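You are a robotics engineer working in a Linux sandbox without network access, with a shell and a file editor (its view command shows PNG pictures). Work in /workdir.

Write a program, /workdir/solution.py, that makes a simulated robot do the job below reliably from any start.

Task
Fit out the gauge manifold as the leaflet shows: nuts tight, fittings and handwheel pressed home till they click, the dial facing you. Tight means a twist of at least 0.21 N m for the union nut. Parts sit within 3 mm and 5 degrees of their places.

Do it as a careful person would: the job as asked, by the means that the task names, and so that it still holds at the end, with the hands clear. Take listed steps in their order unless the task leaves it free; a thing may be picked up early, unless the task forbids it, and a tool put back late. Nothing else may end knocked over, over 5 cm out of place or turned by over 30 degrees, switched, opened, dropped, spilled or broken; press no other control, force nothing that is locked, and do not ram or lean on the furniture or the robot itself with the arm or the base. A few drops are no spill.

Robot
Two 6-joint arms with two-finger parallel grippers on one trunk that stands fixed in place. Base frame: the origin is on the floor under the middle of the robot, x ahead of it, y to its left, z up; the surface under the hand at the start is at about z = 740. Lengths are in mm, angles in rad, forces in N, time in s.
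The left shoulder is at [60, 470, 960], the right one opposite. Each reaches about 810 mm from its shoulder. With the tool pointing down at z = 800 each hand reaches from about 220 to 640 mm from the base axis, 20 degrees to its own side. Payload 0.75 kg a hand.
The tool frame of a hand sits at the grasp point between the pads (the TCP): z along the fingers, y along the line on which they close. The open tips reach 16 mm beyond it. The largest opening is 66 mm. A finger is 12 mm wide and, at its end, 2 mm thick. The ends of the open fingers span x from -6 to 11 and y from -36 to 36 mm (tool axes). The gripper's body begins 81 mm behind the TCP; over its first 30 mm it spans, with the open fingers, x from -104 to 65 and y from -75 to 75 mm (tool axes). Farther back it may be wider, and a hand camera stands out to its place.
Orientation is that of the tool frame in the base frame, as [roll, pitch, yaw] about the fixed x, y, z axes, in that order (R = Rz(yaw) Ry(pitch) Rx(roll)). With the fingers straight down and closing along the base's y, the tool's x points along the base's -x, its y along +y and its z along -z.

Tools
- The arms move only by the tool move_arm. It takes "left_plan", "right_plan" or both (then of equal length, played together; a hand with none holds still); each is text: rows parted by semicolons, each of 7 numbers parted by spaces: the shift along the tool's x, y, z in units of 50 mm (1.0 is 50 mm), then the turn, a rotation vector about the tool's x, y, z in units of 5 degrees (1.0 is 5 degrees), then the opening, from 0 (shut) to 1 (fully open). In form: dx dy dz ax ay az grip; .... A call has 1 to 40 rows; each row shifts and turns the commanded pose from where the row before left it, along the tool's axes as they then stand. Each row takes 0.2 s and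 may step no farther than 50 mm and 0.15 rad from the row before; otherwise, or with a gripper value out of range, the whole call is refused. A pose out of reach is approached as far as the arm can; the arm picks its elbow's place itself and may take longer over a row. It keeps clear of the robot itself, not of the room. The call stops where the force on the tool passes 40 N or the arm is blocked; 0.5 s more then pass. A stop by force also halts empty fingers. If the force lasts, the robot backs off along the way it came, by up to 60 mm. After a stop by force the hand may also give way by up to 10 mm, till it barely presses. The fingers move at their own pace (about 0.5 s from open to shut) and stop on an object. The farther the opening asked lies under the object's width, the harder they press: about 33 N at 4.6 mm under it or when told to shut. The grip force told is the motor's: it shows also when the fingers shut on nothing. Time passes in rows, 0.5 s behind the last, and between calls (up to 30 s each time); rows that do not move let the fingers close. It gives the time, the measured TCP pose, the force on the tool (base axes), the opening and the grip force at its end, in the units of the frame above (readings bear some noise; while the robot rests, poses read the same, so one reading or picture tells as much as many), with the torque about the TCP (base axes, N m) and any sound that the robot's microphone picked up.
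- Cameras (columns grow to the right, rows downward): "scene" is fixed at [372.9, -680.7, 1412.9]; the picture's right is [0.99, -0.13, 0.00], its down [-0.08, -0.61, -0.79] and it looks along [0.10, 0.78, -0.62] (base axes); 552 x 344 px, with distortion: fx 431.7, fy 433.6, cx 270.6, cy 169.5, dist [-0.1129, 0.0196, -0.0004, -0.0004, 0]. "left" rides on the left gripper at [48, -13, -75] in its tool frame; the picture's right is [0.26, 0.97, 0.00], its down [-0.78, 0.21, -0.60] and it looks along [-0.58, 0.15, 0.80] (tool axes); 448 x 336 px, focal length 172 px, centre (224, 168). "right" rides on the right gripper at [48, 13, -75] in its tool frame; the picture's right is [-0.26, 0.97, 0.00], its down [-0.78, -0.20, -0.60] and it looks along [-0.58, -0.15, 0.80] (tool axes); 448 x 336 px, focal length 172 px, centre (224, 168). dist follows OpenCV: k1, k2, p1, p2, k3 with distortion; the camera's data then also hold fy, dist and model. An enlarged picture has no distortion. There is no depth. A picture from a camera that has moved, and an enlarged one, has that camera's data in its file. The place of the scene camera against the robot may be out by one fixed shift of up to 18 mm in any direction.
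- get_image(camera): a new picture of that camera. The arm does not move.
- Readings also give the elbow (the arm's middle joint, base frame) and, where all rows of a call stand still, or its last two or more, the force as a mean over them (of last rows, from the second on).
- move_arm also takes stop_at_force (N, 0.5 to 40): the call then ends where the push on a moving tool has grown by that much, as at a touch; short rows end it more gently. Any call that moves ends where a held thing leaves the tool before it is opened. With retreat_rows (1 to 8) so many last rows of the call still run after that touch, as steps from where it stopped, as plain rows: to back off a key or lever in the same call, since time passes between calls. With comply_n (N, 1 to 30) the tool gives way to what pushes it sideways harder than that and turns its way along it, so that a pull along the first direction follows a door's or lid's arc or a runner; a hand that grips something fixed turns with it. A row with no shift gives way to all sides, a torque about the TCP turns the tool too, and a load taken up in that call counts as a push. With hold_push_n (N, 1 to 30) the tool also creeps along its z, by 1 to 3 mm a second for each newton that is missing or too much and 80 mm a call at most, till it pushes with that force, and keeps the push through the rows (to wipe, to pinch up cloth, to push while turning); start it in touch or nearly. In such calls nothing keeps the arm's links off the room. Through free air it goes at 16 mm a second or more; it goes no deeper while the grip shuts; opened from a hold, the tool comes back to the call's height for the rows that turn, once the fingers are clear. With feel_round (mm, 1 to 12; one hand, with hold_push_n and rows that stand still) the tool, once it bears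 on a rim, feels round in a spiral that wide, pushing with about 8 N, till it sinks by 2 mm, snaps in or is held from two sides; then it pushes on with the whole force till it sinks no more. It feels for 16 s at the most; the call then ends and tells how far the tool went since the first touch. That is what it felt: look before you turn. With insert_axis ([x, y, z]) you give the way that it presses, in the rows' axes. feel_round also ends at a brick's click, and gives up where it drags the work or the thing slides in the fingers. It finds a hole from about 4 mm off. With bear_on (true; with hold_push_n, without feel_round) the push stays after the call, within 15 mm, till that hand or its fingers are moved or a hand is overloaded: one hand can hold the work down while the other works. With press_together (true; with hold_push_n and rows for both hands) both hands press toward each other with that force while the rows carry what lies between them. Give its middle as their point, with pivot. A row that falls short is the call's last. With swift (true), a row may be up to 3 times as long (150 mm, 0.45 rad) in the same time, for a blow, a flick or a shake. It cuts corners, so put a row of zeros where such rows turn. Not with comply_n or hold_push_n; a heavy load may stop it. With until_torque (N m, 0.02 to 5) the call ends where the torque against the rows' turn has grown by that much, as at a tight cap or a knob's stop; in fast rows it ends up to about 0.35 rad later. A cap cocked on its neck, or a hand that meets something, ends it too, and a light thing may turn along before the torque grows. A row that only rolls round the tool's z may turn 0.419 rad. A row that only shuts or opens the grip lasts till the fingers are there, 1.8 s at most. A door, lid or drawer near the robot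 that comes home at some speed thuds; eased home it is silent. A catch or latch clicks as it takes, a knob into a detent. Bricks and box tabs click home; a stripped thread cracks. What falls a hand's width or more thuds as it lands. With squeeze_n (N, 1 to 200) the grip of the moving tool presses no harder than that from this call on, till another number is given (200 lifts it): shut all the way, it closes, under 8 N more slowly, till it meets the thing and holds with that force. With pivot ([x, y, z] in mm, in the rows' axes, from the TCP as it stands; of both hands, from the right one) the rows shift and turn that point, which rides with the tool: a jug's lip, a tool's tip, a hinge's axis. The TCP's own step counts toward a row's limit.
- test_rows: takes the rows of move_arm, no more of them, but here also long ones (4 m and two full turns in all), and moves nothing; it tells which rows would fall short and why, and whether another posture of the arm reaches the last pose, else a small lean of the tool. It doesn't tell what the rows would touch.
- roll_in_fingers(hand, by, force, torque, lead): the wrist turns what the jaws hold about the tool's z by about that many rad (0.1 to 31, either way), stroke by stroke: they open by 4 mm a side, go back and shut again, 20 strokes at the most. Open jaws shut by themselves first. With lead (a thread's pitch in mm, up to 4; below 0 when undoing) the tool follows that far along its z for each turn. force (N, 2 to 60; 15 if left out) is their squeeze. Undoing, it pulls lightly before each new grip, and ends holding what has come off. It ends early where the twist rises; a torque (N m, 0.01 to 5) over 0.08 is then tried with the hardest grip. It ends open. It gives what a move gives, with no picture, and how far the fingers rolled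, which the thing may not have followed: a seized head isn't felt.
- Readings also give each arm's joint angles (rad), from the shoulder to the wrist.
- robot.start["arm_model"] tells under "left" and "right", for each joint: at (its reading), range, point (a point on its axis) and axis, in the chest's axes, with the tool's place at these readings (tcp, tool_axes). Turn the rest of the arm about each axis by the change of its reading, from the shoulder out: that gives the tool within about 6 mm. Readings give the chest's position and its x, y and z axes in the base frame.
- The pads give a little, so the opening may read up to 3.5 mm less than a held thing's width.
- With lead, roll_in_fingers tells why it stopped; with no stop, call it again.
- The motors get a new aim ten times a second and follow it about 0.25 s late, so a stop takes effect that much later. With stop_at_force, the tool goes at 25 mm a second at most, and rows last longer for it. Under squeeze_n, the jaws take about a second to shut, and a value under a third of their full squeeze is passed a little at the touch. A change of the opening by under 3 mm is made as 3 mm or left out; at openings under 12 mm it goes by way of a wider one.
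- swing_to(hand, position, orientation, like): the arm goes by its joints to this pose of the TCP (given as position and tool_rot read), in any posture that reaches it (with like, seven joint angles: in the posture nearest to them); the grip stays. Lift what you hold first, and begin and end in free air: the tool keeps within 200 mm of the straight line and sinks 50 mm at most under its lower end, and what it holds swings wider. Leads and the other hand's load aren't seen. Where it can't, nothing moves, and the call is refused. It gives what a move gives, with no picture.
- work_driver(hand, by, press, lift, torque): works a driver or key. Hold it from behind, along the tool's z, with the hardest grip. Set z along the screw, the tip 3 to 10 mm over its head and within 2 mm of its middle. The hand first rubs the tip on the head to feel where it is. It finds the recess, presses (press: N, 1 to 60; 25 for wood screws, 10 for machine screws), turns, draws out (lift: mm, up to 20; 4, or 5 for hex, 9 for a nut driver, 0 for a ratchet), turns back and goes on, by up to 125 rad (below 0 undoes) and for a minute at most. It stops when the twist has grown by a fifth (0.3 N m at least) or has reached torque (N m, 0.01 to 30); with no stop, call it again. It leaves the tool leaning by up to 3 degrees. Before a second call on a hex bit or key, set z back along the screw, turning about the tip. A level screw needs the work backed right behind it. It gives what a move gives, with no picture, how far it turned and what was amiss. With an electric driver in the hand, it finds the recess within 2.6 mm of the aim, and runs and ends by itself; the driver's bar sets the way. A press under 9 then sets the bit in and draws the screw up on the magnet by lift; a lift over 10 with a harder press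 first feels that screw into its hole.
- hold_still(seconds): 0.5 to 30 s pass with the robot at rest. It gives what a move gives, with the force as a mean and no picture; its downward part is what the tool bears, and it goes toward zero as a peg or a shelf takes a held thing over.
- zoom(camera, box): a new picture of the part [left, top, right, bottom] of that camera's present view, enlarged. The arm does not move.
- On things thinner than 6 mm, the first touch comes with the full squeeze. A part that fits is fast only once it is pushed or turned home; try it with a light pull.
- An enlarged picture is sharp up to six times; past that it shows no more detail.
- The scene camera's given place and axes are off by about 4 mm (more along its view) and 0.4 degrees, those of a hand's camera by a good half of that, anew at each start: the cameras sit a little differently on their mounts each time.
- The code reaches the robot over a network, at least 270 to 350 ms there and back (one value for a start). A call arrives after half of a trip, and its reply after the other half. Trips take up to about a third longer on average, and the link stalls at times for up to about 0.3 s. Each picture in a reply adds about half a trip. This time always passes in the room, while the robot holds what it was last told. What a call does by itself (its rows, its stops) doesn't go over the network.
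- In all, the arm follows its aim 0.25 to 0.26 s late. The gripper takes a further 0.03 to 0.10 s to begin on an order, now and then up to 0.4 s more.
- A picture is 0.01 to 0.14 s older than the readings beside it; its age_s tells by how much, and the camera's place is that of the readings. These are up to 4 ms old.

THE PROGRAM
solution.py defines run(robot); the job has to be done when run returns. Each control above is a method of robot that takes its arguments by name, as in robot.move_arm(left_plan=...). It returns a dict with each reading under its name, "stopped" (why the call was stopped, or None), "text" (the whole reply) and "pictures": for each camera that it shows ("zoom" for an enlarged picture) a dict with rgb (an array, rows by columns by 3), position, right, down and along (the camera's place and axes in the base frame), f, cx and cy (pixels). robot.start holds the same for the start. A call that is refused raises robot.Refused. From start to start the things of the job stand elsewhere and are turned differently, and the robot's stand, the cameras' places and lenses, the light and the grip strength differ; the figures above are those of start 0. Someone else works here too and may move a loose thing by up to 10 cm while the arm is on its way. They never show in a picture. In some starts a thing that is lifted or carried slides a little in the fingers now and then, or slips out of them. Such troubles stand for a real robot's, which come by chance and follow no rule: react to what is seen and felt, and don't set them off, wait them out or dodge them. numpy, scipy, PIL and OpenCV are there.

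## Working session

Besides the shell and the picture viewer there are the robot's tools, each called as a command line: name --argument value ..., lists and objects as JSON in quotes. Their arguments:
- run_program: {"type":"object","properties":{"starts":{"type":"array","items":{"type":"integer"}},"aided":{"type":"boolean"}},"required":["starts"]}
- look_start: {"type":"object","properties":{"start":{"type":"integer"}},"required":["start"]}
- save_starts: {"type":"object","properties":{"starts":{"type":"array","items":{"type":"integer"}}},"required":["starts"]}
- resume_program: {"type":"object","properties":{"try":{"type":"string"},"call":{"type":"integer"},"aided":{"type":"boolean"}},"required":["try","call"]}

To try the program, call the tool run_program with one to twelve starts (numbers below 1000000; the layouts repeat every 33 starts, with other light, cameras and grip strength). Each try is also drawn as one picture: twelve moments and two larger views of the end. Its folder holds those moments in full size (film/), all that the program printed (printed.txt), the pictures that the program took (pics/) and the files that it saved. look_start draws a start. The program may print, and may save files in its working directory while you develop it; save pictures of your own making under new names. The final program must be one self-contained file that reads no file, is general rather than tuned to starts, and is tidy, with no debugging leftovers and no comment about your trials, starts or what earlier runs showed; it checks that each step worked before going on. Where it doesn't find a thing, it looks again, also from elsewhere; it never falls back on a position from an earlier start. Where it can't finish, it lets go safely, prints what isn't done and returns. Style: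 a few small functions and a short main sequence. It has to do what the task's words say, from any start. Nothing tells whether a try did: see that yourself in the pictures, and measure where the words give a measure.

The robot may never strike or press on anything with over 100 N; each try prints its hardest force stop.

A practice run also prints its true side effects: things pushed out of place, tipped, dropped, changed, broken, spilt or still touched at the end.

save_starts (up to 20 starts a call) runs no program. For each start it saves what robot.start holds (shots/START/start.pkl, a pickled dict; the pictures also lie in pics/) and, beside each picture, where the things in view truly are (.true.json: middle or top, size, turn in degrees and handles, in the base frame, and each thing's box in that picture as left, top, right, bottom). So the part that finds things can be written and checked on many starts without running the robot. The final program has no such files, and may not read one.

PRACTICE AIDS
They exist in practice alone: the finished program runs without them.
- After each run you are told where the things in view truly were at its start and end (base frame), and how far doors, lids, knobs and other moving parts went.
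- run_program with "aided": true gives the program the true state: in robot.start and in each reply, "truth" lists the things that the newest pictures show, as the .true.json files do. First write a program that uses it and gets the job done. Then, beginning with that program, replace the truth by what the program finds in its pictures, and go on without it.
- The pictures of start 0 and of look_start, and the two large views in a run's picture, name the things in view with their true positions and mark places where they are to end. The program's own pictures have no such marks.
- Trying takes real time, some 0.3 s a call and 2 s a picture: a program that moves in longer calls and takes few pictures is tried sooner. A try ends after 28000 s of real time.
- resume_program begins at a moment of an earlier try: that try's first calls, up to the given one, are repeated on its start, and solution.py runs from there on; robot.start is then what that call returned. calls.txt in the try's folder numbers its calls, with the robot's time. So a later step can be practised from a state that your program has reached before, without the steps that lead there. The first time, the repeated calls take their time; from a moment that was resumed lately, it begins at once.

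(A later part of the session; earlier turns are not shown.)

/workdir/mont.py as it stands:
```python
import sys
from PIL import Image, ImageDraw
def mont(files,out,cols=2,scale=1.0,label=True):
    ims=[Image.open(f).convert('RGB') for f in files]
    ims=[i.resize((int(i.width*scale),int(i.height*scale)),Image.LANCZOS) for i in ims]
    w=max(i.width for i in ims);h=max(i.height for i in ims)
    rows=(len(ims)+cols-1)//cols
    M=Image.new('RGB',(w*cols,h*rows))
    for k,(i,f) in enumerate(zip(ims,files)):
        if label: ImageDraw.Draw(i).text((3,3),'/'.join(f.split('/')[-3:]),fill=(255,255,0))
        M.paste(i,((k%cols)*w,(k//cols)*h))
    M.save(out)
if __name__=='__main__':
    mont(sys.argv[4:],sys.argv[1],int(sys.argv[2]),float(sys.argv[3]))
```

```bash
cd /workdir; cat runs/004_start0/printed.txt | head -50; ls runs/004_start0 runs/004_start0/pics; cat runs/004_start0/calls.txt | head -8
```

```text
right [ 300. -330.  980.] err [ 0.7  3.4 -1.8] [-0.21  0.63 -0.02] F [9.4, 5.6, 1.5] t 1.9 real 0.7 [] None
t: 1.9
left_position: [387.2, 157.4, 976.0]
left_tool_rot: [3.133, -0.009, 3.14]
left_wrist_force: [-2.9, 3.5, -1.3]
left_ft_torque: [-0.24, -0.11, -0.03]
left_grip_width: 66.0
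left_finger_force: 0.1
left_joint angles: [0.763, 0.349, 0.0, 1.375, 0.0, 1.429, 0.761]
left_elbow: [175.1, 360.1, 1222.1]
right_position: [300.7, -326.6, 978.2]
right_tool_rot: [-3.138, -0.011, -3.142]
right_wrist_force: [9.4, 5.6, 1.5]
right_ft_torque: [-0.14, 0.17, -0.02]
right_grip_width: 66.0
right_finger_force: 0.1
right_joint angles: [0.536, -0.211, 0.0, 2.079, 0.003, 1.286, 0.534]
right_elbow: [56.0, -472.2, 1266.0]
right joints allow a turn about the tool's z of: [2.443, -3.491]
chest position: [-0.0, 0.2, 960.0]
chest axes: [[1.0, 0.0, 0.0], [0.0, 1.0, 0.0], [0.0, 0.0, 1.0]]
left [420. 100. 900.] err [-1.1  2.8  4.4] [-0.09 -0.    0.03] F [-11.2, 11.8, -0.6] t 3.7 real 0.7 [] None
left [450.  80. 880.] err [-1.9  0.1  4.3] [-0.32 -0.23 -0.02] F [-14.0, 14.1, -2.0] t 5.0 real 0.5 [] None
left [451.  80. 880.] err [-0.7 -1.1  4.8] [-0.43 -0.29  0.03] F [-15.6, 14.2, -2.1] t 6.2 real 0.4 [] None
left [452.  80. 880.] err [-0.6 -0.8  4.6] [-0.32 -0.17  0.02] F [-15.5, 14.0, -1.8] t 7.3 real 0.5 [] None
left [453.  80. 880.] err [-0.5 -0.2  4.1] [-0.32 -0.17  0.02] F [-15.9, 15.0, -1.7] t 8.4 real 0.4 [] None
left [454.  80. 880.] err [-0.2 -0.8  3.5] [-0.38 -0.29 -0.03] F [-15.0, 14.3, -2.0] t 9.5 real 0.4 [] None
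left [454.  81. 880.] err [ 0.5 -1.3  3.6] [-0.38 -0.29 -0.03] F [2.8, -3.7, 3.4] t 10.6 real 0.4 [] None
left [454.  82. 880.] err [-0.2 -1.4  1. ] [-0.21 -0.11  0.03] F [6.4, -6.8, 3.4] t 11.7 real 0.4 [] None
left [454.  83. 880.] err [-0.2 -1.2 -0.5] [-0.09 -0.    0.03] F [7.3, -8.1, 1.7] t 12.7 real 0.5 [] None
left [454.  84. 880.] err [-0.4 -1.9 -1. ] [0.03 0.11 0.02] F [7.1, -7.7, 2.9] t 13.8 real 0.4 [] None
left [454.  84. 879.] err [-0.6 -1.4 -1.1] [0.09 0.17 0.02] F [8.0, -8.4, 2.6] t 14.9 real 0.4 [] None
left [454.  84. 878.] err [-0.4 -1.5 -0.5] [0.03 0.11 0.02] F [7.9, -7.9, 3.2] t 16.0 real 0.4 [] None
left [454.  84. 877.] err [-0.1 -1.8  0.1] [-0.09 -0.    0.02] F [7.0, -7.2, 2.1] t 17.1 real 0.4 [] None
left [454.  84. 876.] err [ 0.1 -2.   0.8] [-0.09 -0.11 -0.03] F [4.2, -4.8, 2.4] t 18.3 real 0.5 [] None
left [454.  84. 876.] err [-0.1 -1.7  0.3] [-0.09  0.   -0.03] F [1.9, -3.2, 1.6] t 21.4 real 1.0 [] None
left [450.  60. 850.] err [1.9 1.3 3.5] [-0.21 -0.11 -0.03] F [-14.6, 15.8, -0.2] t 22.7 real 0.5 [] None
0.48301243782043457
0.3896617889404297 taken dict_keys(['stopped', 'text', 'taken', 'pictures'])
0.5315423011779785 t: 25.3
left_position: [452.1, 60.6, 853.3]
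left_tool_rot: [-3.136, 0.003, -3.141]
left_wrist_force: [-9.9, 10.6, 0.8]
left_mean force: [-10.76, 11.94, 0.31]
left_ft_torque: [-0.04, 0.0, -0.05]
left_grip_width: 66.0
left_finger_force: 0.0
left_joint angles: [0.806, 0.887, 0.0, 0.853, 0.002, 1.396, 0.805]
left_elbow: [247.1, 275.2, 1103.8]
right_position: [299.4, -329.0, 978.1]
runs/004_start0:
calls.txt
film
film.png
log.pkl
pics
printed.txt
solution.py

runs/004_start0/pics:
000_left.json
000_left.png
000_right.json
000_right.png
000_scene.json
000_scene.png
022_zoom.json
022_zoom.png
023_left.json
023_left.png
029_zoom.json
029_zoom.png
1 1.9 s move_arm
2 3.7 s move_arm
3 5.0 s move_arm
4 6.2 s move_arm
5 7.3 s move_arm
6 8.4 s move_arm
7 9.5 s move_arm
8 10.6 s move_arm
```

```bash
cd /workdir; P=runs/004_start0/pics; python3 mont.py /tmp/a.png 2 1.6 $P/022_zoom.png $P/023_left.png runs/004_start0/film/04* runs/004_start0/film/11*; cat $P/022_zoom.json $P/023_left.json; ls runs/004_start0/film
```

```text
{"position": [404.5, 50.0, 928.0], "right": [-0.2569, 0.9665, -0.004], "down": [0.7749, 0.2084, 0.5967], "along": [0.5775, 0.1501, -0.8025], "f": 443.4, "cx": 247.3, "cy": 201.6, "age_s": 0.131}{"position": [404.6, 49.9, 928.0], "right": [-0.2568, 0.9665, -0.0043], "down": [0.7748, 0.2084, 0.5968], "along": [0.5777, 0.1499, -0.8024], "f": 171.6, "cx": 224.0, "cy": 168.0, "age_s": 0.105}00_0s.png
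01_6s.png
02_6s.png
03_12s.png
04_17s.png
05_23s.png
06_23s.png
07_28s.png
08_33s.png
09_39s.png
10_39s.png
11_39s.png
```

View /tmp/a.png

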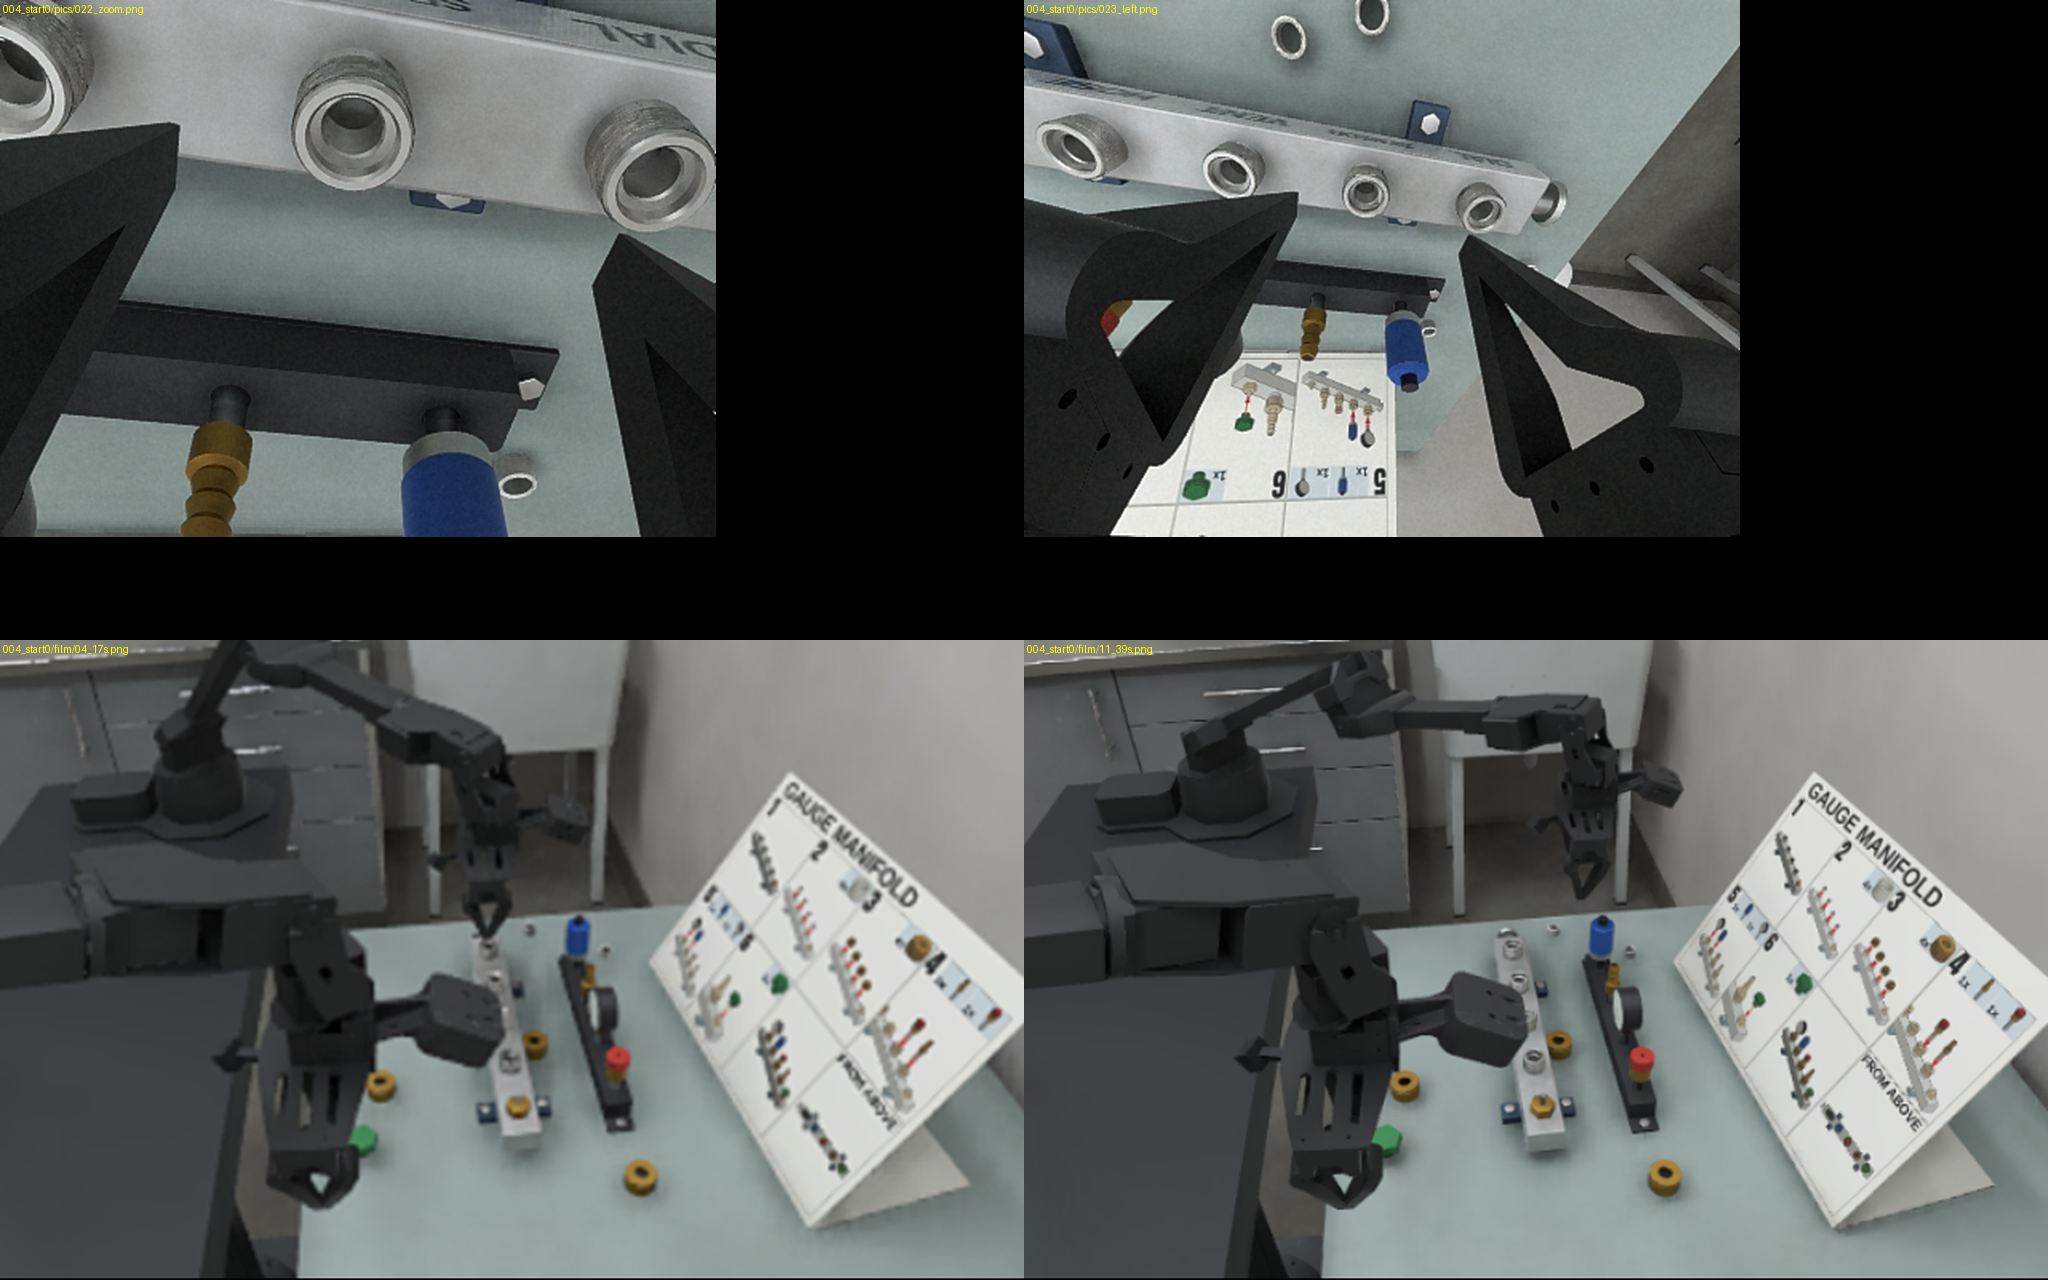

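```bash
cd /workdir; cat > /tmp/k.py <<'E'
import numpy as np,pickle
from scipy.spatial.transform import Rotation as Rot
np.set_printoptions(precision=3,suppress=True,linewidth=160)
for s in (0,1,8):
    S=pickle.load(open(f'shots/{s}/start.pkl','rb'))
    print(s,S['chest position'],S['chest axes'])
    for h in('left','right'):
        m=S['arm_model'][h]
        P=np.array(m['point'])
        print(h,np.array(m['at']),P[1],np.linalg.norm(P[3]-P[1]),np.linalg.norm(P[5]-P[3]),np.linalg.norm(np.array(m['tcp'])-P[5]),S[h+'_position'],np.array(m['tcp'])+S['chest position'])
        c=S['pictures'][h];R=Rot.from_euler('xyz',S[h+'_tool_rot']).as_matrix()
        print('  cam',R.T@(c['position']-S[h+'_position']),R.T@c['right'],R.T@c['along'],c['f'],c['cx'],c['cy'],c['rgb'].shape,c['rgb'].dtype, list(c))
    c=S['pictures']['scene'];print({k:v for k,v in c.items() if k!='rgb'},c['rgb'].shape)
S=pickle.load(open('shots/0/start.pkl','rb'))
L=pickle.load(open('runs/004_start0/log.pkl','rb'))
def fk(h,q):
    m=S['arm_model'][h];R=np.array(m['tool_axes']).T;p=np.array(m['tcp'])
    for j in range(6,-1,-1):
        Q=Rot.from_rotvec(np.array(m['axis'][j])*(q[j]-m['at'][j])).as_matrix()
        p=Q@(p-m['point'][j])+m['point'][j];R=Q@R
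    return p+S['chest position'],R
for r in L[::3]:
    p,R=fk('left',r['left_joint angles'])
    print(r['left_joint angles'],p-r['left_position'],np.degrees(Rot.from_matrix(R@Rot.from_euler('xyz',r['left_tool_rot']).as_matrix().T).as_rotvec()))
E
python3 /tmp/k.py; python3 - <<'E'
import pickle
for s in range(20):
    S=pickle.load(open(f'/workdir/shots/{s}/start.pkl','rb'))
    print(s,S['left_position'],S['left_tool_rot'],S['right_position'],S['right_tool_rot'],S['pictures']['left']['f'],S['pictures']['right']['f'],S['pictures']['scene']['position'])
E
```

```text
0 [-0.0, 0.2, 960.0] [[1.0, 0.0, 0.0], [0.0, 1.0, 0.0], [0.0, 0.0, 1.0]]
left [0.763 0.349 0.    1.375 0.    1.43  0.761] [ 60. 470.   0.] 305.87247342642655 300.02551558159183 199.81533975148153 [387.2, 157.5, 975.8] [387.2 157.6 975.9]
  cam [ 47.357 -11.331 -74.977] [ 0.257  0.966 -0.   ] [-0.576  0.154  0.803] 171.6 224.0 168.0 (336, 448, 3) uint8 ['position', 'right', 'down', 'along', 'f', 'cx', 'cy', 'age_s', 'rgb']
right [0.879 0.146 0.    1.471 0.001 1.538 0.876] [  60. -470.    0.] 305.85705811702303 300.02294912222965 199.71544757479325 [314.9, -162.1, 1034.7] [ 314.9 -162.  1034.8]
  cam [ 48.296  12.343 -73.773] [-0.254  0.967  0.001] [-0.575 -0.152  0.804] 171.6 224.0 168.0 (336, 448, 3) uint8 ['position', 'right', 'down', 'along', 'f', 'cx', 'cy', 'age_s', 'rgb']
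{'position': array([ 372.9, -680.7, 1412.9]), 'right': array([ 0.991, -0.132,  0.   ]), 'down': array([-0.082, -0.613, -0.786]), 'along': array([ 0.103,  0.779, -0.619]), 'f': 431.7, 'cx': 270.6, 'cy': 169.5, 'fy': 433.6, 'dist': array([-0.113,  0.02 , -0.   , -0.   ,  0.   ]), 'model': 'radial', 'age_s': 0.1} (344, 552, 3)
1 [0.0, -0.0, 960.0] [[1.0, 0.0, 0.0], [0.0, 1.0, 0.0], [0.0, 0.0, 1.0]]
left [ 0.176 -0.086  0.     1.785  0.001  1.454  0.174] [ 60. 470.   0.] 305.8300998920806 300.03314816866487 199.7122179537346 [383.5, 412.4, 1026.0] [ 383.7  412.4 1026. ]
  cam [ 47.931 -10.903 -74.673] [ 0.256  0.967 -0.001] [-0.579  0.154  0.801] 171.6 224.0 168.0 (336, 448, 3) uint8 ['position', 'right', 'down', 'along', 'f', 'cx', 'cy', 'age_s', 'rgb']
right [0.961 0.55  0.    1.056 0.001 1.551 0.959] [  60. -470.    0.] 305.8390753321099 300.0111497928035 199.7228830154422 [348.6, -56.5, 974.7] [348.8 -56.6 974.6]
  cam [ 47.84   12.153 -73.331] [-0.256  0.967 -0.001] [-0.579 -0.152  0.801] 171.6 224.0 168.0 (336, 448, 3) uint8 ['position', 'right', 'down', 'along', 'f', 'cx', 'cy', 'age_s', 'rgb']
{'position': array([  24.1,  523.6, 1595.7]), 'right': array([-0.773, -0.634,  0.   ]), 'down': array([-0.504,  0.615, -0.607]), 'along': array([ 0.385, -0.47 , -0.794]), 'f': 431.7, 'cx': 270.6, 'cy': 169.5, 'fy': 433.6, 'dist': array([-0.113,  0.02 , -0.   , -0.   ,  0.   ]), 'model': 'radial', 'age_s': 0.058} (344, 552, 3)
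8 [-0.2, 0.0, 960.0] [[1.0, 0.0, 0.0], [0.0, 1.0, 0.0], [0.0, 0.0, 1.0]]
left [0.68  0.012 0.    1.445 0.    1.695 0.678] [ 60. 470.   0.] 305.8878716131125 300.0248323055944 199.809234020853 [339.4, 244.1, 1093.3] [ 339.3  244.2 1093.5]
  cam [ 46.908 -11.429 -75.127] [ 0.257  0.967 -0.001] [-0.578  0.154  0.801] 171.6 224.0 168.0 (336, 448, 3) uint8 ['position', 'right', 'down', 'along', 'f', 'cx', 'cy', 'age_s', 'rgb']
right [1.083 0.475 0.    0.949 0.    1.731 1.079] [  60. -470.    0.] 305.8679617089701 299.9540464804568 199.81801720565642 [287.2, -42.4, 1043.8] [ 286.9  -42.4 1043.7]
  cam [ 48.32   12.819 -73.713] [-0.257  0.967  0.   ] [-0.577 -0.153  0.802] 171.6 224.0 168.0 (336, 448, 3) uint8 ['position', 'right', 'down', 'along', 'f', 'cx', 'cy', 'age_s', 'rgb']
{'position': array([ 142.3, -659.1, 1359.3]), 'right': array([ 0.877, -0.48 ,  0.   ]), 'down': array([-0.268, -0.49 , -0.829]), 'along': array([ 0.398,  0.727, -0.559]), 'f': 410.1, 'cx': 270.6, 'cy': 169.5, 'fy': 411.8, 'dist': array([-0.113,  0.02 , -0.   , -0.   ,  0.   ]), 'model': 'radial', 'age_s': 0.137} (344, 552, 3)
[0.763, 0.349, 0.0, 1.375, 0.0, 1.429, 0.761] [ 0.109 -0.086 -0.007] [-0.04  -0.082  0.019]
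[0.785, 0.787, 0.0, 0.935, 0.002, 1.412, 0.784] [ 0.407  0.422 -0.148] [ 0.049  0.02  -0.032]
[0.782, 0.798, 0.0, 0.918, 0.002, 1.419, 0.78] [-0.563 -0.056  0.121] [ 0.033  0.059 -0.022]
[0.778, 0.799, 0.0, 0.929, 0.002, 1.414, 0.777] [-0.265  0.166  0.301] [ 0.029  0.057 -0.033]
[0.777, 0.799, 0.0, 0.935, 0.002, 1.408, 0.777] [0.118 0.061 0.524] [-0.096 -0.058  0.036]
[0.777, 0.801, 0.0, 0.937, 0.002, 1.403, 0.777] [0.057 0.026 0.027] [-0.011  0.016  0.093]
[0.859, 1.182, 0.0, 0.274, 0.002, 1.682, 0.857] [-0.196  0.223 -0.694] [0.093 0.141 0.004]
[0.862, 1.182, 0.0, 0.284, 0.0, 1.7, 0.86] [ 0.315  0.708 -0.719] [0.055 0.07  0.024]
[0.602, 1.059, 0.0, 0.394, 0.002, 1.682, 0.6] [-0.293 -0.229 -0.41 ] [-0.044  0.115  0.005]
0 [387.2, 157.5, 975.8] [3.133, -0.009, 3.14] [314.9, -162.1, 1034.7] [-3.133, -0.007, -3.14] 171.6 171.6 [ 372.9 -680.7 1412.9]
1 [383.5, 412.4, 1026.0] [3.142, -0.011, -3.141] [348.6, -56.5, 974.7] [-3.129, -0.009, -3.14] 171.6 171.6 [  24.1  523.6 1595.7]
2 [303.1, 183.3, 1094.5] [3.134, -0.007, 3.14] [324.8, -141.9, 999.5] [-3.133, -0.005, 3.136] 171.6 171.6 [  95.9  765.2 1717.6]
3 [319.2, 154.8, 1068.3] [3.131, -0.007, 3.14] [275.3, -92.0, 1054.1] [-3.131, -0.005, -3.14] 171.6 171.6 [ 133.5  619.7 1507.2]
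4 [371.9, 191.5, 1027.8] [3.135, -0.007, 3.142] [336.9, -108.1, 1019.6] [-3.131, -0.006, -3.14] 171.6 171.6 [ 271.3   85.2 1740.2]
5 [322.1, 147.1, 1024.8] [3.133, -0.009, 3.14] [265.4, -117.1, 1087.4] [-3.131, -0.004, 3.14] 171.6 171.6 [ 392.3 -750.7 1419.1]
6 [344.2, 81.0, 975.3] [3.129, -0.009, 3.14] [340.0, -244.6, 1067.3] [-3.135, -0.007, -3.142] 171.6 171.6 [ 279.9 -677.6 1551.9]
7 [307.0, 177.7, 1062.5] [3.133, -0.007, 3.14] [332.7, -121.1, 1004.5] [-3.131, -0.007, -3.14] 171.6 171.6 [ 309.   683.6 1463.3]
8 [339.4, 244.1, 1093.3] [3.137, -0.007, 3.14] [287.2, -42.4, 1043.8] [-3.13, -0.005, -3.138] 171.6 171.6 [ 142.3 -659.1 1359.3]
9 [273.7, 95.8, 1055.5] [3.131, -0.005, -3.142] [400.1, -243.2, 1011.4] [-3.135, -0.011, -3.141] 171.6 171.6 [ 224.7  632.1 1413. ]
10 [350.1, 52.2, 974.4] [3.13, -0.007, 3.14] [433.0, -349.4, 1067.5] [-3.138, -0.011, -3.14] 171.6 171.6 [  19.8 -345.6 1569.5]
11 [370.9, 194.3, 1017.6] [3.134, -0.009, -3.141] [341.6, -93.4, 1027.4] [-3.131, -0.007, -3.14] 171.6 171.6 [ 522.   662.4 1533.1]
12 [305.7, 180.5, 1075.4] [3.133, -0.005, 3.142] [338.8, -103.4, 1018.2] [-3.131, -0.007, -3.14] 171.6 171.6 [ 359.6 -562.5 1575.7]
13 [410.3, 202.4, 976.3] [3.135, -0.009, -3.141] [320.4, -150.9, 1049.4] [-3.131, -0.009, -3.14] 171.6 171.6 [ 335.4  876.9 1090.7]
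14 [320.4, 152.2, 1052.8] [3.133, -0.007, -3.141] [341.8, -91.8, 975.5] [-3.131, -0.007, -3.14] 171.6 171.6 [  82.5  670.5 1340.1]
15 [343.6, 85.5, 975.4] [3.131, -0.007, 3.14] [391.0, -283.7, 1076.4] [-3.135, -0.012, -3.14] 171.6 171.6 [ 293.5 -792.9 1346.9]
16 [354.2, 300.0, 1086.9] [3.136, -0.007, 3.141] [352.1, -38.5, 974.2] [-3.13, -0.007, -3.14] 171.6 171.6 [ 344.7  731.5 1447.6]
17 [267.9, 112.6, 1064.3] [3.131, -0.005, -3.142] [324.8, -141.8, 1062.0] [-3.135, -0.007, -3.14] 171.6 171.6 [ 167.3 -739.3 1357.5]
18 [290.0, 17.8, 1054.5] [3.129, -0.005, 3.14] [314.9, -275.4, 1094.7] [-3.136, -0.006, -3.141] 171.6 171.6 [ 358.3  381.4 1625.4]
19 [340.4, 243.7, 1090.7] [3.135, -0.007, 3.14] [288.9, -24.8, 1038.9] [-3.131, -0.007, -3.14] 171.6 171.6 [ 144.2 -386.2 1594.7]
```

```bash
mkdir -p /workdir/dev; cd /workdir; mv mont.py dev/; cat > dev/lib0.py <<'E'
import numpy as np, pickle, time
from scipy.spatial.transform import Rotation as Rot
np.set_printoptions(precision=2,suppress=True,linewidth=170)
DOWN=np.diag([-1.,1,-1])
SH={'left':np.array([60,470,960.]),'right':np.array([60,-470,960.])}
def Rz(a): return Rot.from_euler('z',a,degrees=True).as_matrix()
def Ry(a): return Rot.from_euler('y',a,degrees=True).as_matrix()
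def att(yaw,tilt=0): return Rz(yaw)@Ry(-tilt)@DOWN
def reach(h,p,R): return np.linalg.norm(np.array(p)-199.8*R[:,2]-SH[h])
class Bot:
    def __init__(s,robot):
        s.r=robot;s.last=robot.start;s.log=[];s.g={'left':1,'right':1}
        s.cmd={h:s.pose(h) for h in SH}
    def pose(s,h): return np.array(s.last[h+'_position']),Rot.from_euler('xyz',s.last[h+'_tool_rot']).as_matrix()
    def rows(s,h,p,R,step=35,hold=0,turn=0.12):
        p0,R0=s.cmd[h]; p=np.array(p,float);g=s.g[h]
        rv=Rot.from_matrix(R0.T@R).as_rotvec()
        n=int(max(1,np.ceil(np.linalg.norm(p-p0)/step),np.ceil(np.linalg.norm(rv)/turn)))
        rows=[];Rc=R0
        for i in range(n):
            d=Rc.T@(p-p0)/n/50
            rows.append(' '.join(f'{v:.5f}' for v in [*d,*np.degrees(rv)/n/5,g]))
            Rc=Rc@Rot.from_rotvec(rv/n).as_matrix()
        s.cmd[h]=(p,R)
        return rows+[f'0 0 0 0 0 0 {g}']*hold
    def go(s,h,p,R,g=None,step=35,hold=0,say=True,turn=0.12,**kw):
        if g is not None: s.g[h]=g
        rows=s.rows(h,p,R,step,hold,turn)
        r=s.last=s.r.move_arm(**{h+'_plan':';'.join(rows)},**kw)
        pm,Rm=s.pose(h)
        if say: print(h,np.array(p),'reach %.0f'%reach(h,p,R),'err',pm-p,np.degrees(Rot.from_matrix(Rm@R.T).as_rotvec()),'F',r[h+'_wrist_force'],r['t'],r['stopped'])
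        return r
    def pic(s,cam,box=None,tag=''):
        r=s.r.get_image(camera=cam) if box is None else s.r.zoom(camera=cam,box=list(box))
        c=r['pictures'][cam if box is None else 'zoom']
        s.log.append(dict(cam=cam,pic=c,tag=tag,box=box,truth=r.get('truth'),state={k:v for k,v in s.last.items() if k not in('pictures','text','truth','arm_model')}))
        return c
    def save(s): pickle.dump(s.log,open('log.pkl','wb'))
E
cat > solution.py <<'E'
import sys; sys.path.insert(0,'/workdir/dev')
from lib0 import *
def run(robot):
    b=Bot(robot)
    T={t['name']:t for t in robot.start['truth']} if isinstance(robot.start['truth'],list) else print(robot.start['truth'])
    c=np.array(T['dial gauge']['centre'])+[-110,35,0]; c[2]=780
    print(robot.test_rows(left_plan='0 0 0 0 0 0 1; -8 -8 0 0 0 0 1')['text'])
    b.go('left',[260,380,980],att(0)); b.go('right',[260,-380,980],att(0))
    b.pic('scene')
    rng=np.random.default_rng(1)
    for h,sg in(('left',1),('right',-1)):
        n=0
        while n<22:
            yaw=-sg*rng.uniform(-20,85);tilt=rng.uniform(-10,35)
            R=att(yaw,tilt)
            along=R@np.array([-.58,.15*sg,.8]);d=rng.uniform(150,300)
            cam=c+[0,rng.uniform(-60,60),0]-d*(along+0.35*R[:,0]*rng.uniform(0.3,1.5))
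            p=cam-R@np.array([48,-13*sg,-75])
            if reach(h,p,R)>595 or p[2]<(835 if p[0]<c[0]+10 else 880) or p[0]<260 or p[0]>c[0]+80 or sg*p[1]<-120: continue
            p0,R0=b.cmd[h]
            b.go(h,(p+p0)/2+[0,0,40] if reach(h,(p+p0)/2+[0,0,40],R0)<595 else p0+[0,0,20],R0,say=False)
            b.go(h,p,R,hold=3);b.pic(h);n+=1
            if n%4==0: b.pic(h,[112,30,336,198])
        b.go(h,b.cmd[h][0]+[-30,sg*30,50],b.cmd[h][1])
        b.go(h,[260,sg*380,980],att(0))
    b.save()
E
```

```text
(no output)
```

run_program --starts '[0,8,6]' --aided true

```text
start 0: the program ran to its end; ended at 229 s after 150 calls; force stops 0; side effects: none; picture: runs/005_start0/film.png
truly, at the start (base frame, mm): sealing ferrule middle [389.0, 46.0, 746.0], turned 141.0 degrees; sealing ferrule middle [405.0, 8.0, 746.0], turned 50.0 degrees; sealing ferrule middle [622.0, 145.0, 746.0], turned -171.0 degrees; sealing ferrule middle [528.0, 208.0, 746.0], turned -154.0 degrees; union nut middle [318.0, -62.0, 749.0], turned 62.0 degrees; dial gauge middle [570.0, -40.0, 792.0], turned -90.0 degrees; union nut middle [572.0, -219.0, 749.0], turned 45.0 degrees; vacuum sensor middle [570.0, 100.0, 792.0], turned -90.0 degrees; union nut middle [497.0, -20.0, 749.0], turned 105.0 degrees; vent fitting middle [570.0, -110.0, 779.0], turned -90.0 degrees; union nut middle [267.0, 81.0, 749.0], turned -156.0 degrees; hose nozzle middle [570.0, 30.0, 783.0], turned -90.0 degrees; valve handwheel middle [296.0, -142.0, 752.0], turned 15.0 degrees
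truly, at the end (base frame, mm): sealing ferrule middle [389.0, 46.0, 746.0], turned 141.0 degrees; sealing ferrule middle [405.0, 8.0, 746.0], turned 50.0 degrees; sealing ferrule middle [622.0, 145.0, 746.0], turned -171.0 degrees; sealing ferrule middle [528.0, 208.0, 746.0], turned -154.0 degrees; union nut middle [318.0, -62.0, 749.0], turned 62.0 degrees; dial gauge middle [570.0, -40.0, 792.0], turned -90.0 degrees; union nut middle [572.0, -219.0, 749.0], turned 45.0 degrees; vacuum sensor middle [570.0, 100.0, 792.0], turned -90.0 degrees; union nut middle [497.0, -20.0, 749.0], turned 105.0 degrees; vent fitting middle [570.0, -110.0, 779.0], turned -90.0 degrees; union nut middle [267.0, 81.0, 749.0], turned -156.0 degrees; hose nozzle middle [570.0, 30.0, 783.0], turned -90.0 degrees; valve handwheel middle [296.0, -142.0, 752.0], turned 15.0 degrees
each 507 err [-2.56  0.28  2.  ] [ 0.25  0.05 -0.03] F [-12.9, -10.5, -2.0] 130.7 None
right [408.     8.87 882.76] reach 569 err [ 0.8  -0.57  2.14] [-0.09  0.02  0.19] F [-12.3, -19.1, -2.1] 136.5 None
right [372.95 -12.69 835.35] reach 451 err [ -0.85  -1.11 -14.75] [-1.31  0.74 -0.18] F [6.1, 13.0, -5.4] 141.4 None
right [398.29 -33.01 888.24] reach 523 err [-1.99 -0.29  1.56] [ 0.05 -0.06  0.52] F [-10.8, -14.8, -1.0] 145.7 None
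right [ 420.44 -145.69  869.15] reach 445 err [ 0.46  3.09 -0.05] [ 0.21 -0.13  0.21] F [5.3, 5.5, 1.3] 150.8 None
right [371.38 -18.31 902.91] reach 530 err [ 0.22 -1.09  1.39] [-0.1   0.05  0.24] F [-8.7, -15.5, -1.8] 156.6 None
right [448.83  37.06 845.88] reach 566 err [-1.93 -1.66  0.42] [-0.54  0.38 -0.13] F [-13.3, -16.3, 0.7] 162.2 None
right [438.86 -21.36 845.17] reach 555 err [ 0.14 -0.94  1.13] [0.2  0.33 0.21] F [-11.7, -17.9, 0.1] 167.7 None
right [440.63 -26.49 890.47] reach 560 err [ -2.03  -0.71 -13.37] [-1.16  1.12 -0.08] F [-4.5, -5.2, -5.0] 172.3 None
right [365.59 -22.44 849.14] reach 481 err [ 2.01 -0.36 -5.64] [-0.71  0.48 -0.06] F [5.0, 10.5, -0.1] 176.7 None
right [381.13 -25.05 891.19] reach 542 err [-1.33 -0.45  1.41] [ 0.   -0.07  0.25] F [-11.9, -16.1, -1.3] 181.6 None
right [435.44 -16.55 846.31] reach 535 err [2.46 0.05 5.09] [ 0.51 -0.05  0.07] F [2.4, 2.6, 5.1] 185.2 None
right [331.47  41.07 868.65] reach 514 err [  0.83  -1.57 -10.95] [-1.36  0.32 -0.26] F [5.8, 15.5, -2.5] 189.1 None
right [386.44 -50.67 890.41] reach 524 err [-2.64 -0.53  1.29] [0.09 0.02 0.02] F [-11.2, -13.6, -1.5] 193.6 None
right [413.07  47.31 861.34] reach 576 err [ 1.33 -1.91  2.36] [-0.28  0.55 -0.15] F [-7.6, -13.5, 1.7] 198.1 None
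right [385.35 -26.97 856.83] reach 493 err [ -0.85  -1.93 -14.93] [-1.27  0.89  0.3 ] F [8.6, 14.2, -2.5] 202.0 None
right [424.74 -89.57 884.91] reach 449 err [-2.74 -0.23  0.69] [0.25 0.03 0.22] F [-10.9, -7.9, 0.8] 207.4 None
right [ 429.82 -109.53  900.91] reach 541 err [ 0.08 -0.47  0.89] [ 0.26  0.29 -0.1 ] F [-14.0, -13.0, -2.0] 211.9 None
right [326.77  60.26 849.2 ] reach 551 err [ 1.73 -0.16  1.3 ] [-0.08  0.13  0.22] F [-4.6, -19.7, 0.9] 218.5 None
right [419.61  -0.54 869.26] reach 567 err [-1.71  1.24  1.04] [ 0.06  0.07 -0.16] F [-12.5, -18.3, -1.6] 223.8 None
right [389.61 -30.54 919.26] reach 538 err [  2.09   1.54 -15.16] [-1.06  0.96 -0.05] F [12.8, 15.0, 1.5] 225.7 None
right [ 260 -380  980] reach 311 err [ 5.   3.4 -3. ] [0.49 0.12 0.21] F [9.0, 5.1, 2.3] 228.8 None

start 8: the program ran to its end; ended at 220 s after 150 calls; force stops 0; side effects: none; picture: runs/005_start8/film.png
truly, at the start (base frame, mm): sealing ferrule middle [407.0, 254.0, 746.0], turned -54.0 degrees; sealing ferrule middle [477.0, -2.0, 746.0], turned -81.0 degrees; sealing ferrule middle [416.0, 48.0, 746.0], turned 5.0 degrees; sealing ferrule middle [324.0, 113.0, 746.0], turned -161.0 degrees; union nut middle [547.0, -112.0, 749.0], turned 153.0 degrees; dial gauge middle [620.0, 10.0, 792.0], turned -90.0 degrees; union nut middle [310.0, 258.0, 749.0], turned -10.0 degrees; vacuum sensor middle [620.0, 150.0, 792.0], turned -90.0 degrees; union nut middle [357.0, -207.0, 749.0], turned -119.0 degrees; vent fitting middle [620.0, -60.0, 779.0], turned -90.0 degrees; union nut middle [422.0, -32.0, 749.0], turned 7.0 degrees; hose nozzle middle [620.0, 80.0, 783.0], turned -90.0 degrees; valve handwheel middle [402.0, 198.0, 752.0], turned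 155.0 degrees
truly, at the end (base frame, mm): sealing ferrule middle [407.0, 254.0, 746.0], turned -54.0 degrees; sealing ferrule middle [477.0, -2.0, 746.0], turned -81.0 degrees; sealing ferrule middle [416.0, 48.0, 746.0], turned 5.0 degrees; union nut middle [547.0, -112.0, 749.0], turned 153.0 degrees; dial gauge middle [620.0, 10.0, 792.0], turned -90.0 degrees; vacuum sensor middle [620.0, 150.0, 792.0], turned -90.0 degrees; union nut middle [357.0, -207.0, 749.0], turned -119.0 degrees; vent fitting middle [620.0, -60.0, 779.0], turned -90.0 degrees; union nut middle [422.0, -32.0, 749.0], turned 7.0 degrees; hose nozzle middle [620.0, 80.0, 783.0], turned -90.0 degrees; valve handwheel middle [402.0, 198.0, 752.0], turned 155.0 degrees
.98 909.1 ] reach 575 err [-2.86  1.98  2.9 ] [ 0.66  0.37 -0.1 ] F [-18.3, -16.4, -2.8] 127.3 None
right [422.95  37.31 835.35] reach 519 err [0.05 0.89 6.85] [ 0.58 -0.06 -0.15] F [-1.2, -2.6, 3.8] 131.7 None
right [448.29  16.99 888.24] reach 591 err [-1.89  1.31  3.66] [0.27 0.33 0.39] F [-16.0, -22.4, -3.0] 136.2 None
right [470.44 -95.69 869.15] reach 514 err [-3.84  1.79 -8.05] [-0.05  0.7   0.19] F [10.0, 8.7, -0.2] 141.3 None
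right [415.59  27.56 849.14] reach 547 err [0.31 0.84 3.16] [0.29 0.24 0.34] F [-8.6, -16.8, 0.5] 147.0 None
right [381.47  91.07 868.65] reach 577 err [-0.77 -0.17  3.05] [-0.2   0.39 -0.7 ] F [-8.5, -21.9, 0.5] 150.7 None
right [436.44  -0.67 890.41] reach 592 err [-2.64  1.87  4.29] [ 0.28 -0.07  0.15] F [-17.1, -21.4, -4.1] 155.7 None
right [435.35  23.03 856.83] reach 561 err [ -2.35  -2.23 -14.53] [-0.96  1.19 -0.04] F [11.5, 18.9, -1.1] 159.6 None
right [474.74 -39.57 884.91] reach 518 err [-3.34  1.67  2.89] [ 0.27  0.12 -0.18] F [-13.1, -10.1, 0.9] 164.8 None
right [470.08 -16.95 836.28] reach 518 err [-0.68 -0.25  4.32] [ 0.54  0.33 -0.29] F [-9.6, -14.1, 1.2] 169.0 None
right [398.5  -18.94 912.95] reach 543 err [ 0.2  -1.46  4.55] [ 0.48  0.06 -0.12] F [-10.3, -15.2, -1.8] 173.7 None
right [446.35  25.75 895.49] reach 529 err [ -4.65   0.05 -16.29] [-1.1  1.4 -0.2] F [12.4, 16.0, -2.4] 178.4 None
right [486.51 -37.73 852.93] reach 587 err [-3.11  3.03  2.17] [ 0.6   0.56 -0.2 ] F [-16.3, -16.1, -0.7] 182.7 None
right [425.48   3.66 883.99] reach 512 err [ -1.28  -0.06 -14.99] [-1.23  1.35  0.17] F [10.6, 14.9, -2.1] 187.3 None
right [481.63  34.34 836.3 ] reach 569 err [-3.33 -0.04  4.4 ] [0.22 0.39 0.03] F [-9.8, -11.8, 2.3] 191.7 None
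right [428.75   6.3  894.64] reach 570 err [-0.35 -0.2   3.26] [ 0.34 -0.08  0.1 ] F [-8.2, -13.7, -1.6] 195.8 None
right [463.3  -84.8  922.27] reach 490 err [-1.7   3.3  -4.67] [ 0.42  0.43 -0.27] F [9.4, 6.9, -0.1] 201.3 None
right [471.97   9.15 894.4 ] reach 555 err [-3.17 -0.85  4.  ] [0.35 0.21 0.15] F [-10.1, -10.4, 0.4] 205.2 None
right [427.59 -30.64 853.45] reach 494 err [-0.19  2.74 -0.65] [ 0.15  0.11 -0.08] F [4.1, 4.9, 0.0] 210.2 None
right [469.44  -6.84 893.3 ] reach 568 err [-3.94  0.94  3.  ] [ 0.43 -0.02  0.  ] F [-16.7, -13.9, -1.1] 214.8 None
right [439.44 -36.84 943.3 ] reach 540 err [ -2.24   3.14 -13.1 ] [-0.42  0.99  0.09] F [12.8, 12.6, -0.1] 216.5 None
right [ 260 -380  980] reach 311 err [ 0.9  4.1 -2.1] [ 1.24 -0.17  0.61] F [8.5, 3.8, 1.6] 220.0 None

start 6: the program ran to its end; ended at 214 s after 150 calls; force stops 0; side effects: none; picture: runs/005_start6/film.png
truly, at the start (base frame, mm): sealing ferrule middle [505.0, 42.0, 746.0], turned -94.0 degrees; sealing ferrule middle [475.0, 118.0, 746.0], turned 54.0 degrees; sealing ferrule middle [431.0, -76.0, 746.0], turned -143.0 degrees; sealing ferrule middle [404.0, -162.0, 746.0], turned -110.0 degrees; union nut middle [296.0, 97.0, 749.0], turned -69.0 degrees; dial gauge middle [570.0, -140.0, 792.0], turned -90.0 degrees; union nut middle [649.0, -186.0, 749.0], turned -71.0 degrees; vacuum sensor middle [570.0, 0.0, 792.0], turned -90.0 degrees; union nut middle [557.0, -327.0, 749.0], turned 169.0 degrees; vent fitting middle [570.0, -210.0, 779.0], turned -90.0 degrees; union nut middle [398.0, -301.0, 749.0], turned -172.0 degrees; hose nozzle middle [570.0, -70.0, 783.0], turned -90.0 degrees; valve handwheel middle [310.0, -130.0, 752.0], turned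 -114.0 degrees
truly, at the end (base frame, mm): sealing ferrule middle [505.0, 42.0, 746.0], turned -94.0 degrees; sealing ferrule middle [475.0, 118.0, 746.0], turned 54.0 degrees; sealing ferrule middle [431.0, -76.0, 746.0], turned -143.0 degrees; sealing ferrule middle [404.0, -162.0, 746.0], turned -110.0 degrees; union nut middle [296.0, 97.0, 749.0], turned -69.0 degrees; dial gauge middle [570.0, -140.0, 792.0], turned -90.0 degrees; union nut middle [649.0, -186.0, 749.0], turned -71.0 degrees; vacuum sensor middle [570.0, 0.0, 792.0], turned -90.0 degrees; union nut middle [557.0, -327.0, 749.0], turned 169.0 degrees; vent fitting middle [570.0, -210.0, 779.0], turned -90.0 degrees; union nut middle [398.0, -301.0, 749.0], turned -172.0 degrees; hose nozzle middle [570.0, -70.0, 783.0], turned -90.0 degrees; valve handwheel middle [310.0, -130.0, 752.0], turned -114.0 degrees
] [-0.12 -0.16  0.16] F [-10.5, -7.2, 2.2] 123.2 None
right [ 421.94 -163.48  846.84] reach 461 err [ 0.46 -1.92  1.76] [-0.02 -0.26 -0.15] F [-9.2, -8.4, -0.2] 127.4 None
right [396.28 -76.3  877.16] reach 505 err [-0.28 -1.6   1.64] [-0.22 -0.16 -0.12] F [-8.1, -11.9, -0.4] 132.9 None
right [436.13 -95.85 874.36] reach 449 err [ -1.83  -1.35 -14.26] [-1.39  1.07 -0.05] F [8.0, 10.9, -2.8] 137.2 None
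right [396.68 -54.99 865.83] reach 493 err [ 0.22 -2.91  1.37] [-0.15 -0.46 -0.02] F [-6.8, -11.8, -0.3] 141.2 None
right [420.47 -48.68 926.74] reach 557 err [-1.07 -0.12  0.86] [-0.05 -0.27 -0.27] F [-11.7, -14.0, -2.8] 145.8 None
right [ 419.44 -156.84  893.3 ] reach 438 err [ -1.04  -0.56 -10.9 ] [-0.83  0.94  0.16] F [11.0, 9.0, -2.4] 151.1 None
right [ 439.98 -136.23  886.23] reach 502 err [-0.38 -1.67  1.67] [ 0.29 -0.41 -0.08] F [-10.4, -9.5, 0.1] 154.8 None
right [ 423.17 -118.02  843.12] reach 450 err [ 1.53 -0.98  2.88] [-0.17 -0.11  0.06] F [3.8, 2.8, 4.0] 160.0 None
right [399.56 -66.25 920.31] reach 448 err [  0.64  -1.95 -12.01] [-1.6   0.98 -0.42] F [9.3, 11.6, -2.8] 164.2 None
right [422.39 -92.12 882.38] reach 496 err [-1.99  0.32  0.42] [-0.07 -0.33  0.46] F [-8.7, -10.3, -0.8] 168.9 None
right [ 437.08 -153.65  884.71] reach 508 err [-0.18  0.35  1.49] [ 0.11 -0.28  0.1 ] F [-12.0, -9.3, -1.2] 174.0 None
right [ 414.29 -174.75  861.82] reach 365 err [-2.39  0.65 -8.32] [-0.52  1.09  0.45] F [9.2, 5.1, -4.1] 178.2 None
right [ 443.02 -164.96  853.94] reach 483 err [ 0.28 -2.44  2.26] [ 0.13 -0.22 -0.01] F [-9.4, -7.7, -1.0] 182.6 None
right [ 407.75 -123.27  926.35] reach 517 err [-0.65 -1.13  1.95] [ 0.   -0.29  0.15] F [-8.9, -11.3, -3.5] 187.1 None
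right [ 395.33 -169.13  924.67] reach 388 err [-1.63 -0.97 -8.07] [-0.94  0.86  0.16] F [8.3, 8.5, -0.1] 191.3 None
right [438.16 -56.56 860.09] reach 566 err [ 0.94 -1.34  0.51] [-0.01 -0.03 -0.18] F [-13.0, -15.2, -1.2] 195.4 None
right [ 434.3  -102.58  903.12] reach 485 err [ -1.2    0.68 -14.32] [-1.52  1.31  0.27] F [10.1, 12.0, 0.2] 199.6 None
right [ 417.08 -130.7   855.17] reach 404 err [-1.28  2.7   0.73] [-0.38  0.07  0.08] F [3.4, 3.5, 2.1] 204.3 None
right [351.38 -55.02 911.14] reach 484 err [ 0.42 -2.48  1.76] [-0.15 -0.29 -0.14] F [-5.3, -10.7, -1.4] 209.5 None
right [321.38 -85.02 961.14] reach 463 err [  2.92   0.72 -11.14] [-1.12 -0.04 -0.17] F [7.2, 11.2, -0.6] 211.2 None
right [ 260 -380  980] reach 311 err [ 1.3  2.3 -0.4] [ 0.03 -0.29  0.09] F [7.6, 4.4, 1.0] 213.8 None
```

```bash
cd /workdir; head -12 runs/005_start0/printed.txt; P=runs/005_start0/pics; ls $P | head -30 | tr '\n' ' '; python3 dev/mont.py /tmp/a.png 4 1.0 $(ls $P/*_left.png | sed -n '2,7p') $(ls $P/*_zoom.png | sed -n '1,6p')
```

```text
left hand would fall short: row 2 (row 2: the arm is stretched; short by 455.0 mm and 0.0 rad; no clear posture reaches the last pose from here)
left [260 380 980] reach 311 err [ 3.6 -2.4  0.1] [-0.21 -0.11 -0.03] F [9.1, -4.5, 1.1] 2.7 None
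right [ 260 -380  980] reach 311 err [ 1.9  3.  -0.7] [0.32 0.4  0.02] F [8.4, 3.6, 3.8] 5.0 None
left [372.61  20.14 840.79] reach 475 err [2.09 1.36 4.61] [ 0.2  -0.25  0.27] F [-3.5, 7.9, 4.2] 10.6 None
left [424.2   56.51 856.74] reach 511 err [-1.   -0.01  4.36] [-0.33 -0.43  0.01] F [-11.3, 10.8, -0.4] 15.2 None
left [417.01 -20.84 891.13] reach 524 err [ 2.29  1.54 -3.73] [ 0.52 -0.04  0.24] F [6.7, -8.1, 0.9] 19.1 None
left [371.15  -7.25 896.43] reach 553 err [1.15 1.85 3.87] [-0.01 -0.34 -0.16] F [-7.5, 16.6, -1.3] 24.2 None
left [428.82   2.37 928.75] reach 587 err [-0.52  0.43  4.15] [-0.09 -0.5   0.09] F [-15.0, 18.3, -4.5] 30.1 None
left [422.11  50.85 841.66] reach 518 err [  0.19   2.15 -11.66] [ 0.96  0.59 -0.23] F [10.3, -13.2, -2.2] 34.3 None
left [379.39  15.77 884.7 ] reach 476 err [  0.81   2.53 -13.8 ] [1.43 0.8  0.23] F [9.2, -12.9, -3.3] 38.6 None
left [415.14   6.04 936.97] reach 569 err [-1.64 -0.34  4.23] [ 0.01 -0.33 -0.49] F [-12.9, 17.6, -3.8] 42.8 None
left [397.68  64.71 920.28] reach 494 err [ -1.68  -1.51 -12.38] [ 1.27  1.16 -0.17] F [11.0, -13.1, -1.0] 48.2 None
000_left.json 000_left.png 000_right.json 000_right.png 000_scene.json 000_scene.png 005_scene.json 005_scene.png 009_left.json 009_left.png 012_left.json 012_left.png 016_left.json 016_left.png 020_left.json 020_left.png 021_zoom.json 021_zoom.png 025_left.json 025_left.png 028_left.json 028_left.png 032_left.json 032_left.png 036_left.json 036_left.png 037_zoom.json 037_zoom.png 041_left.json 041_left.png 
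```

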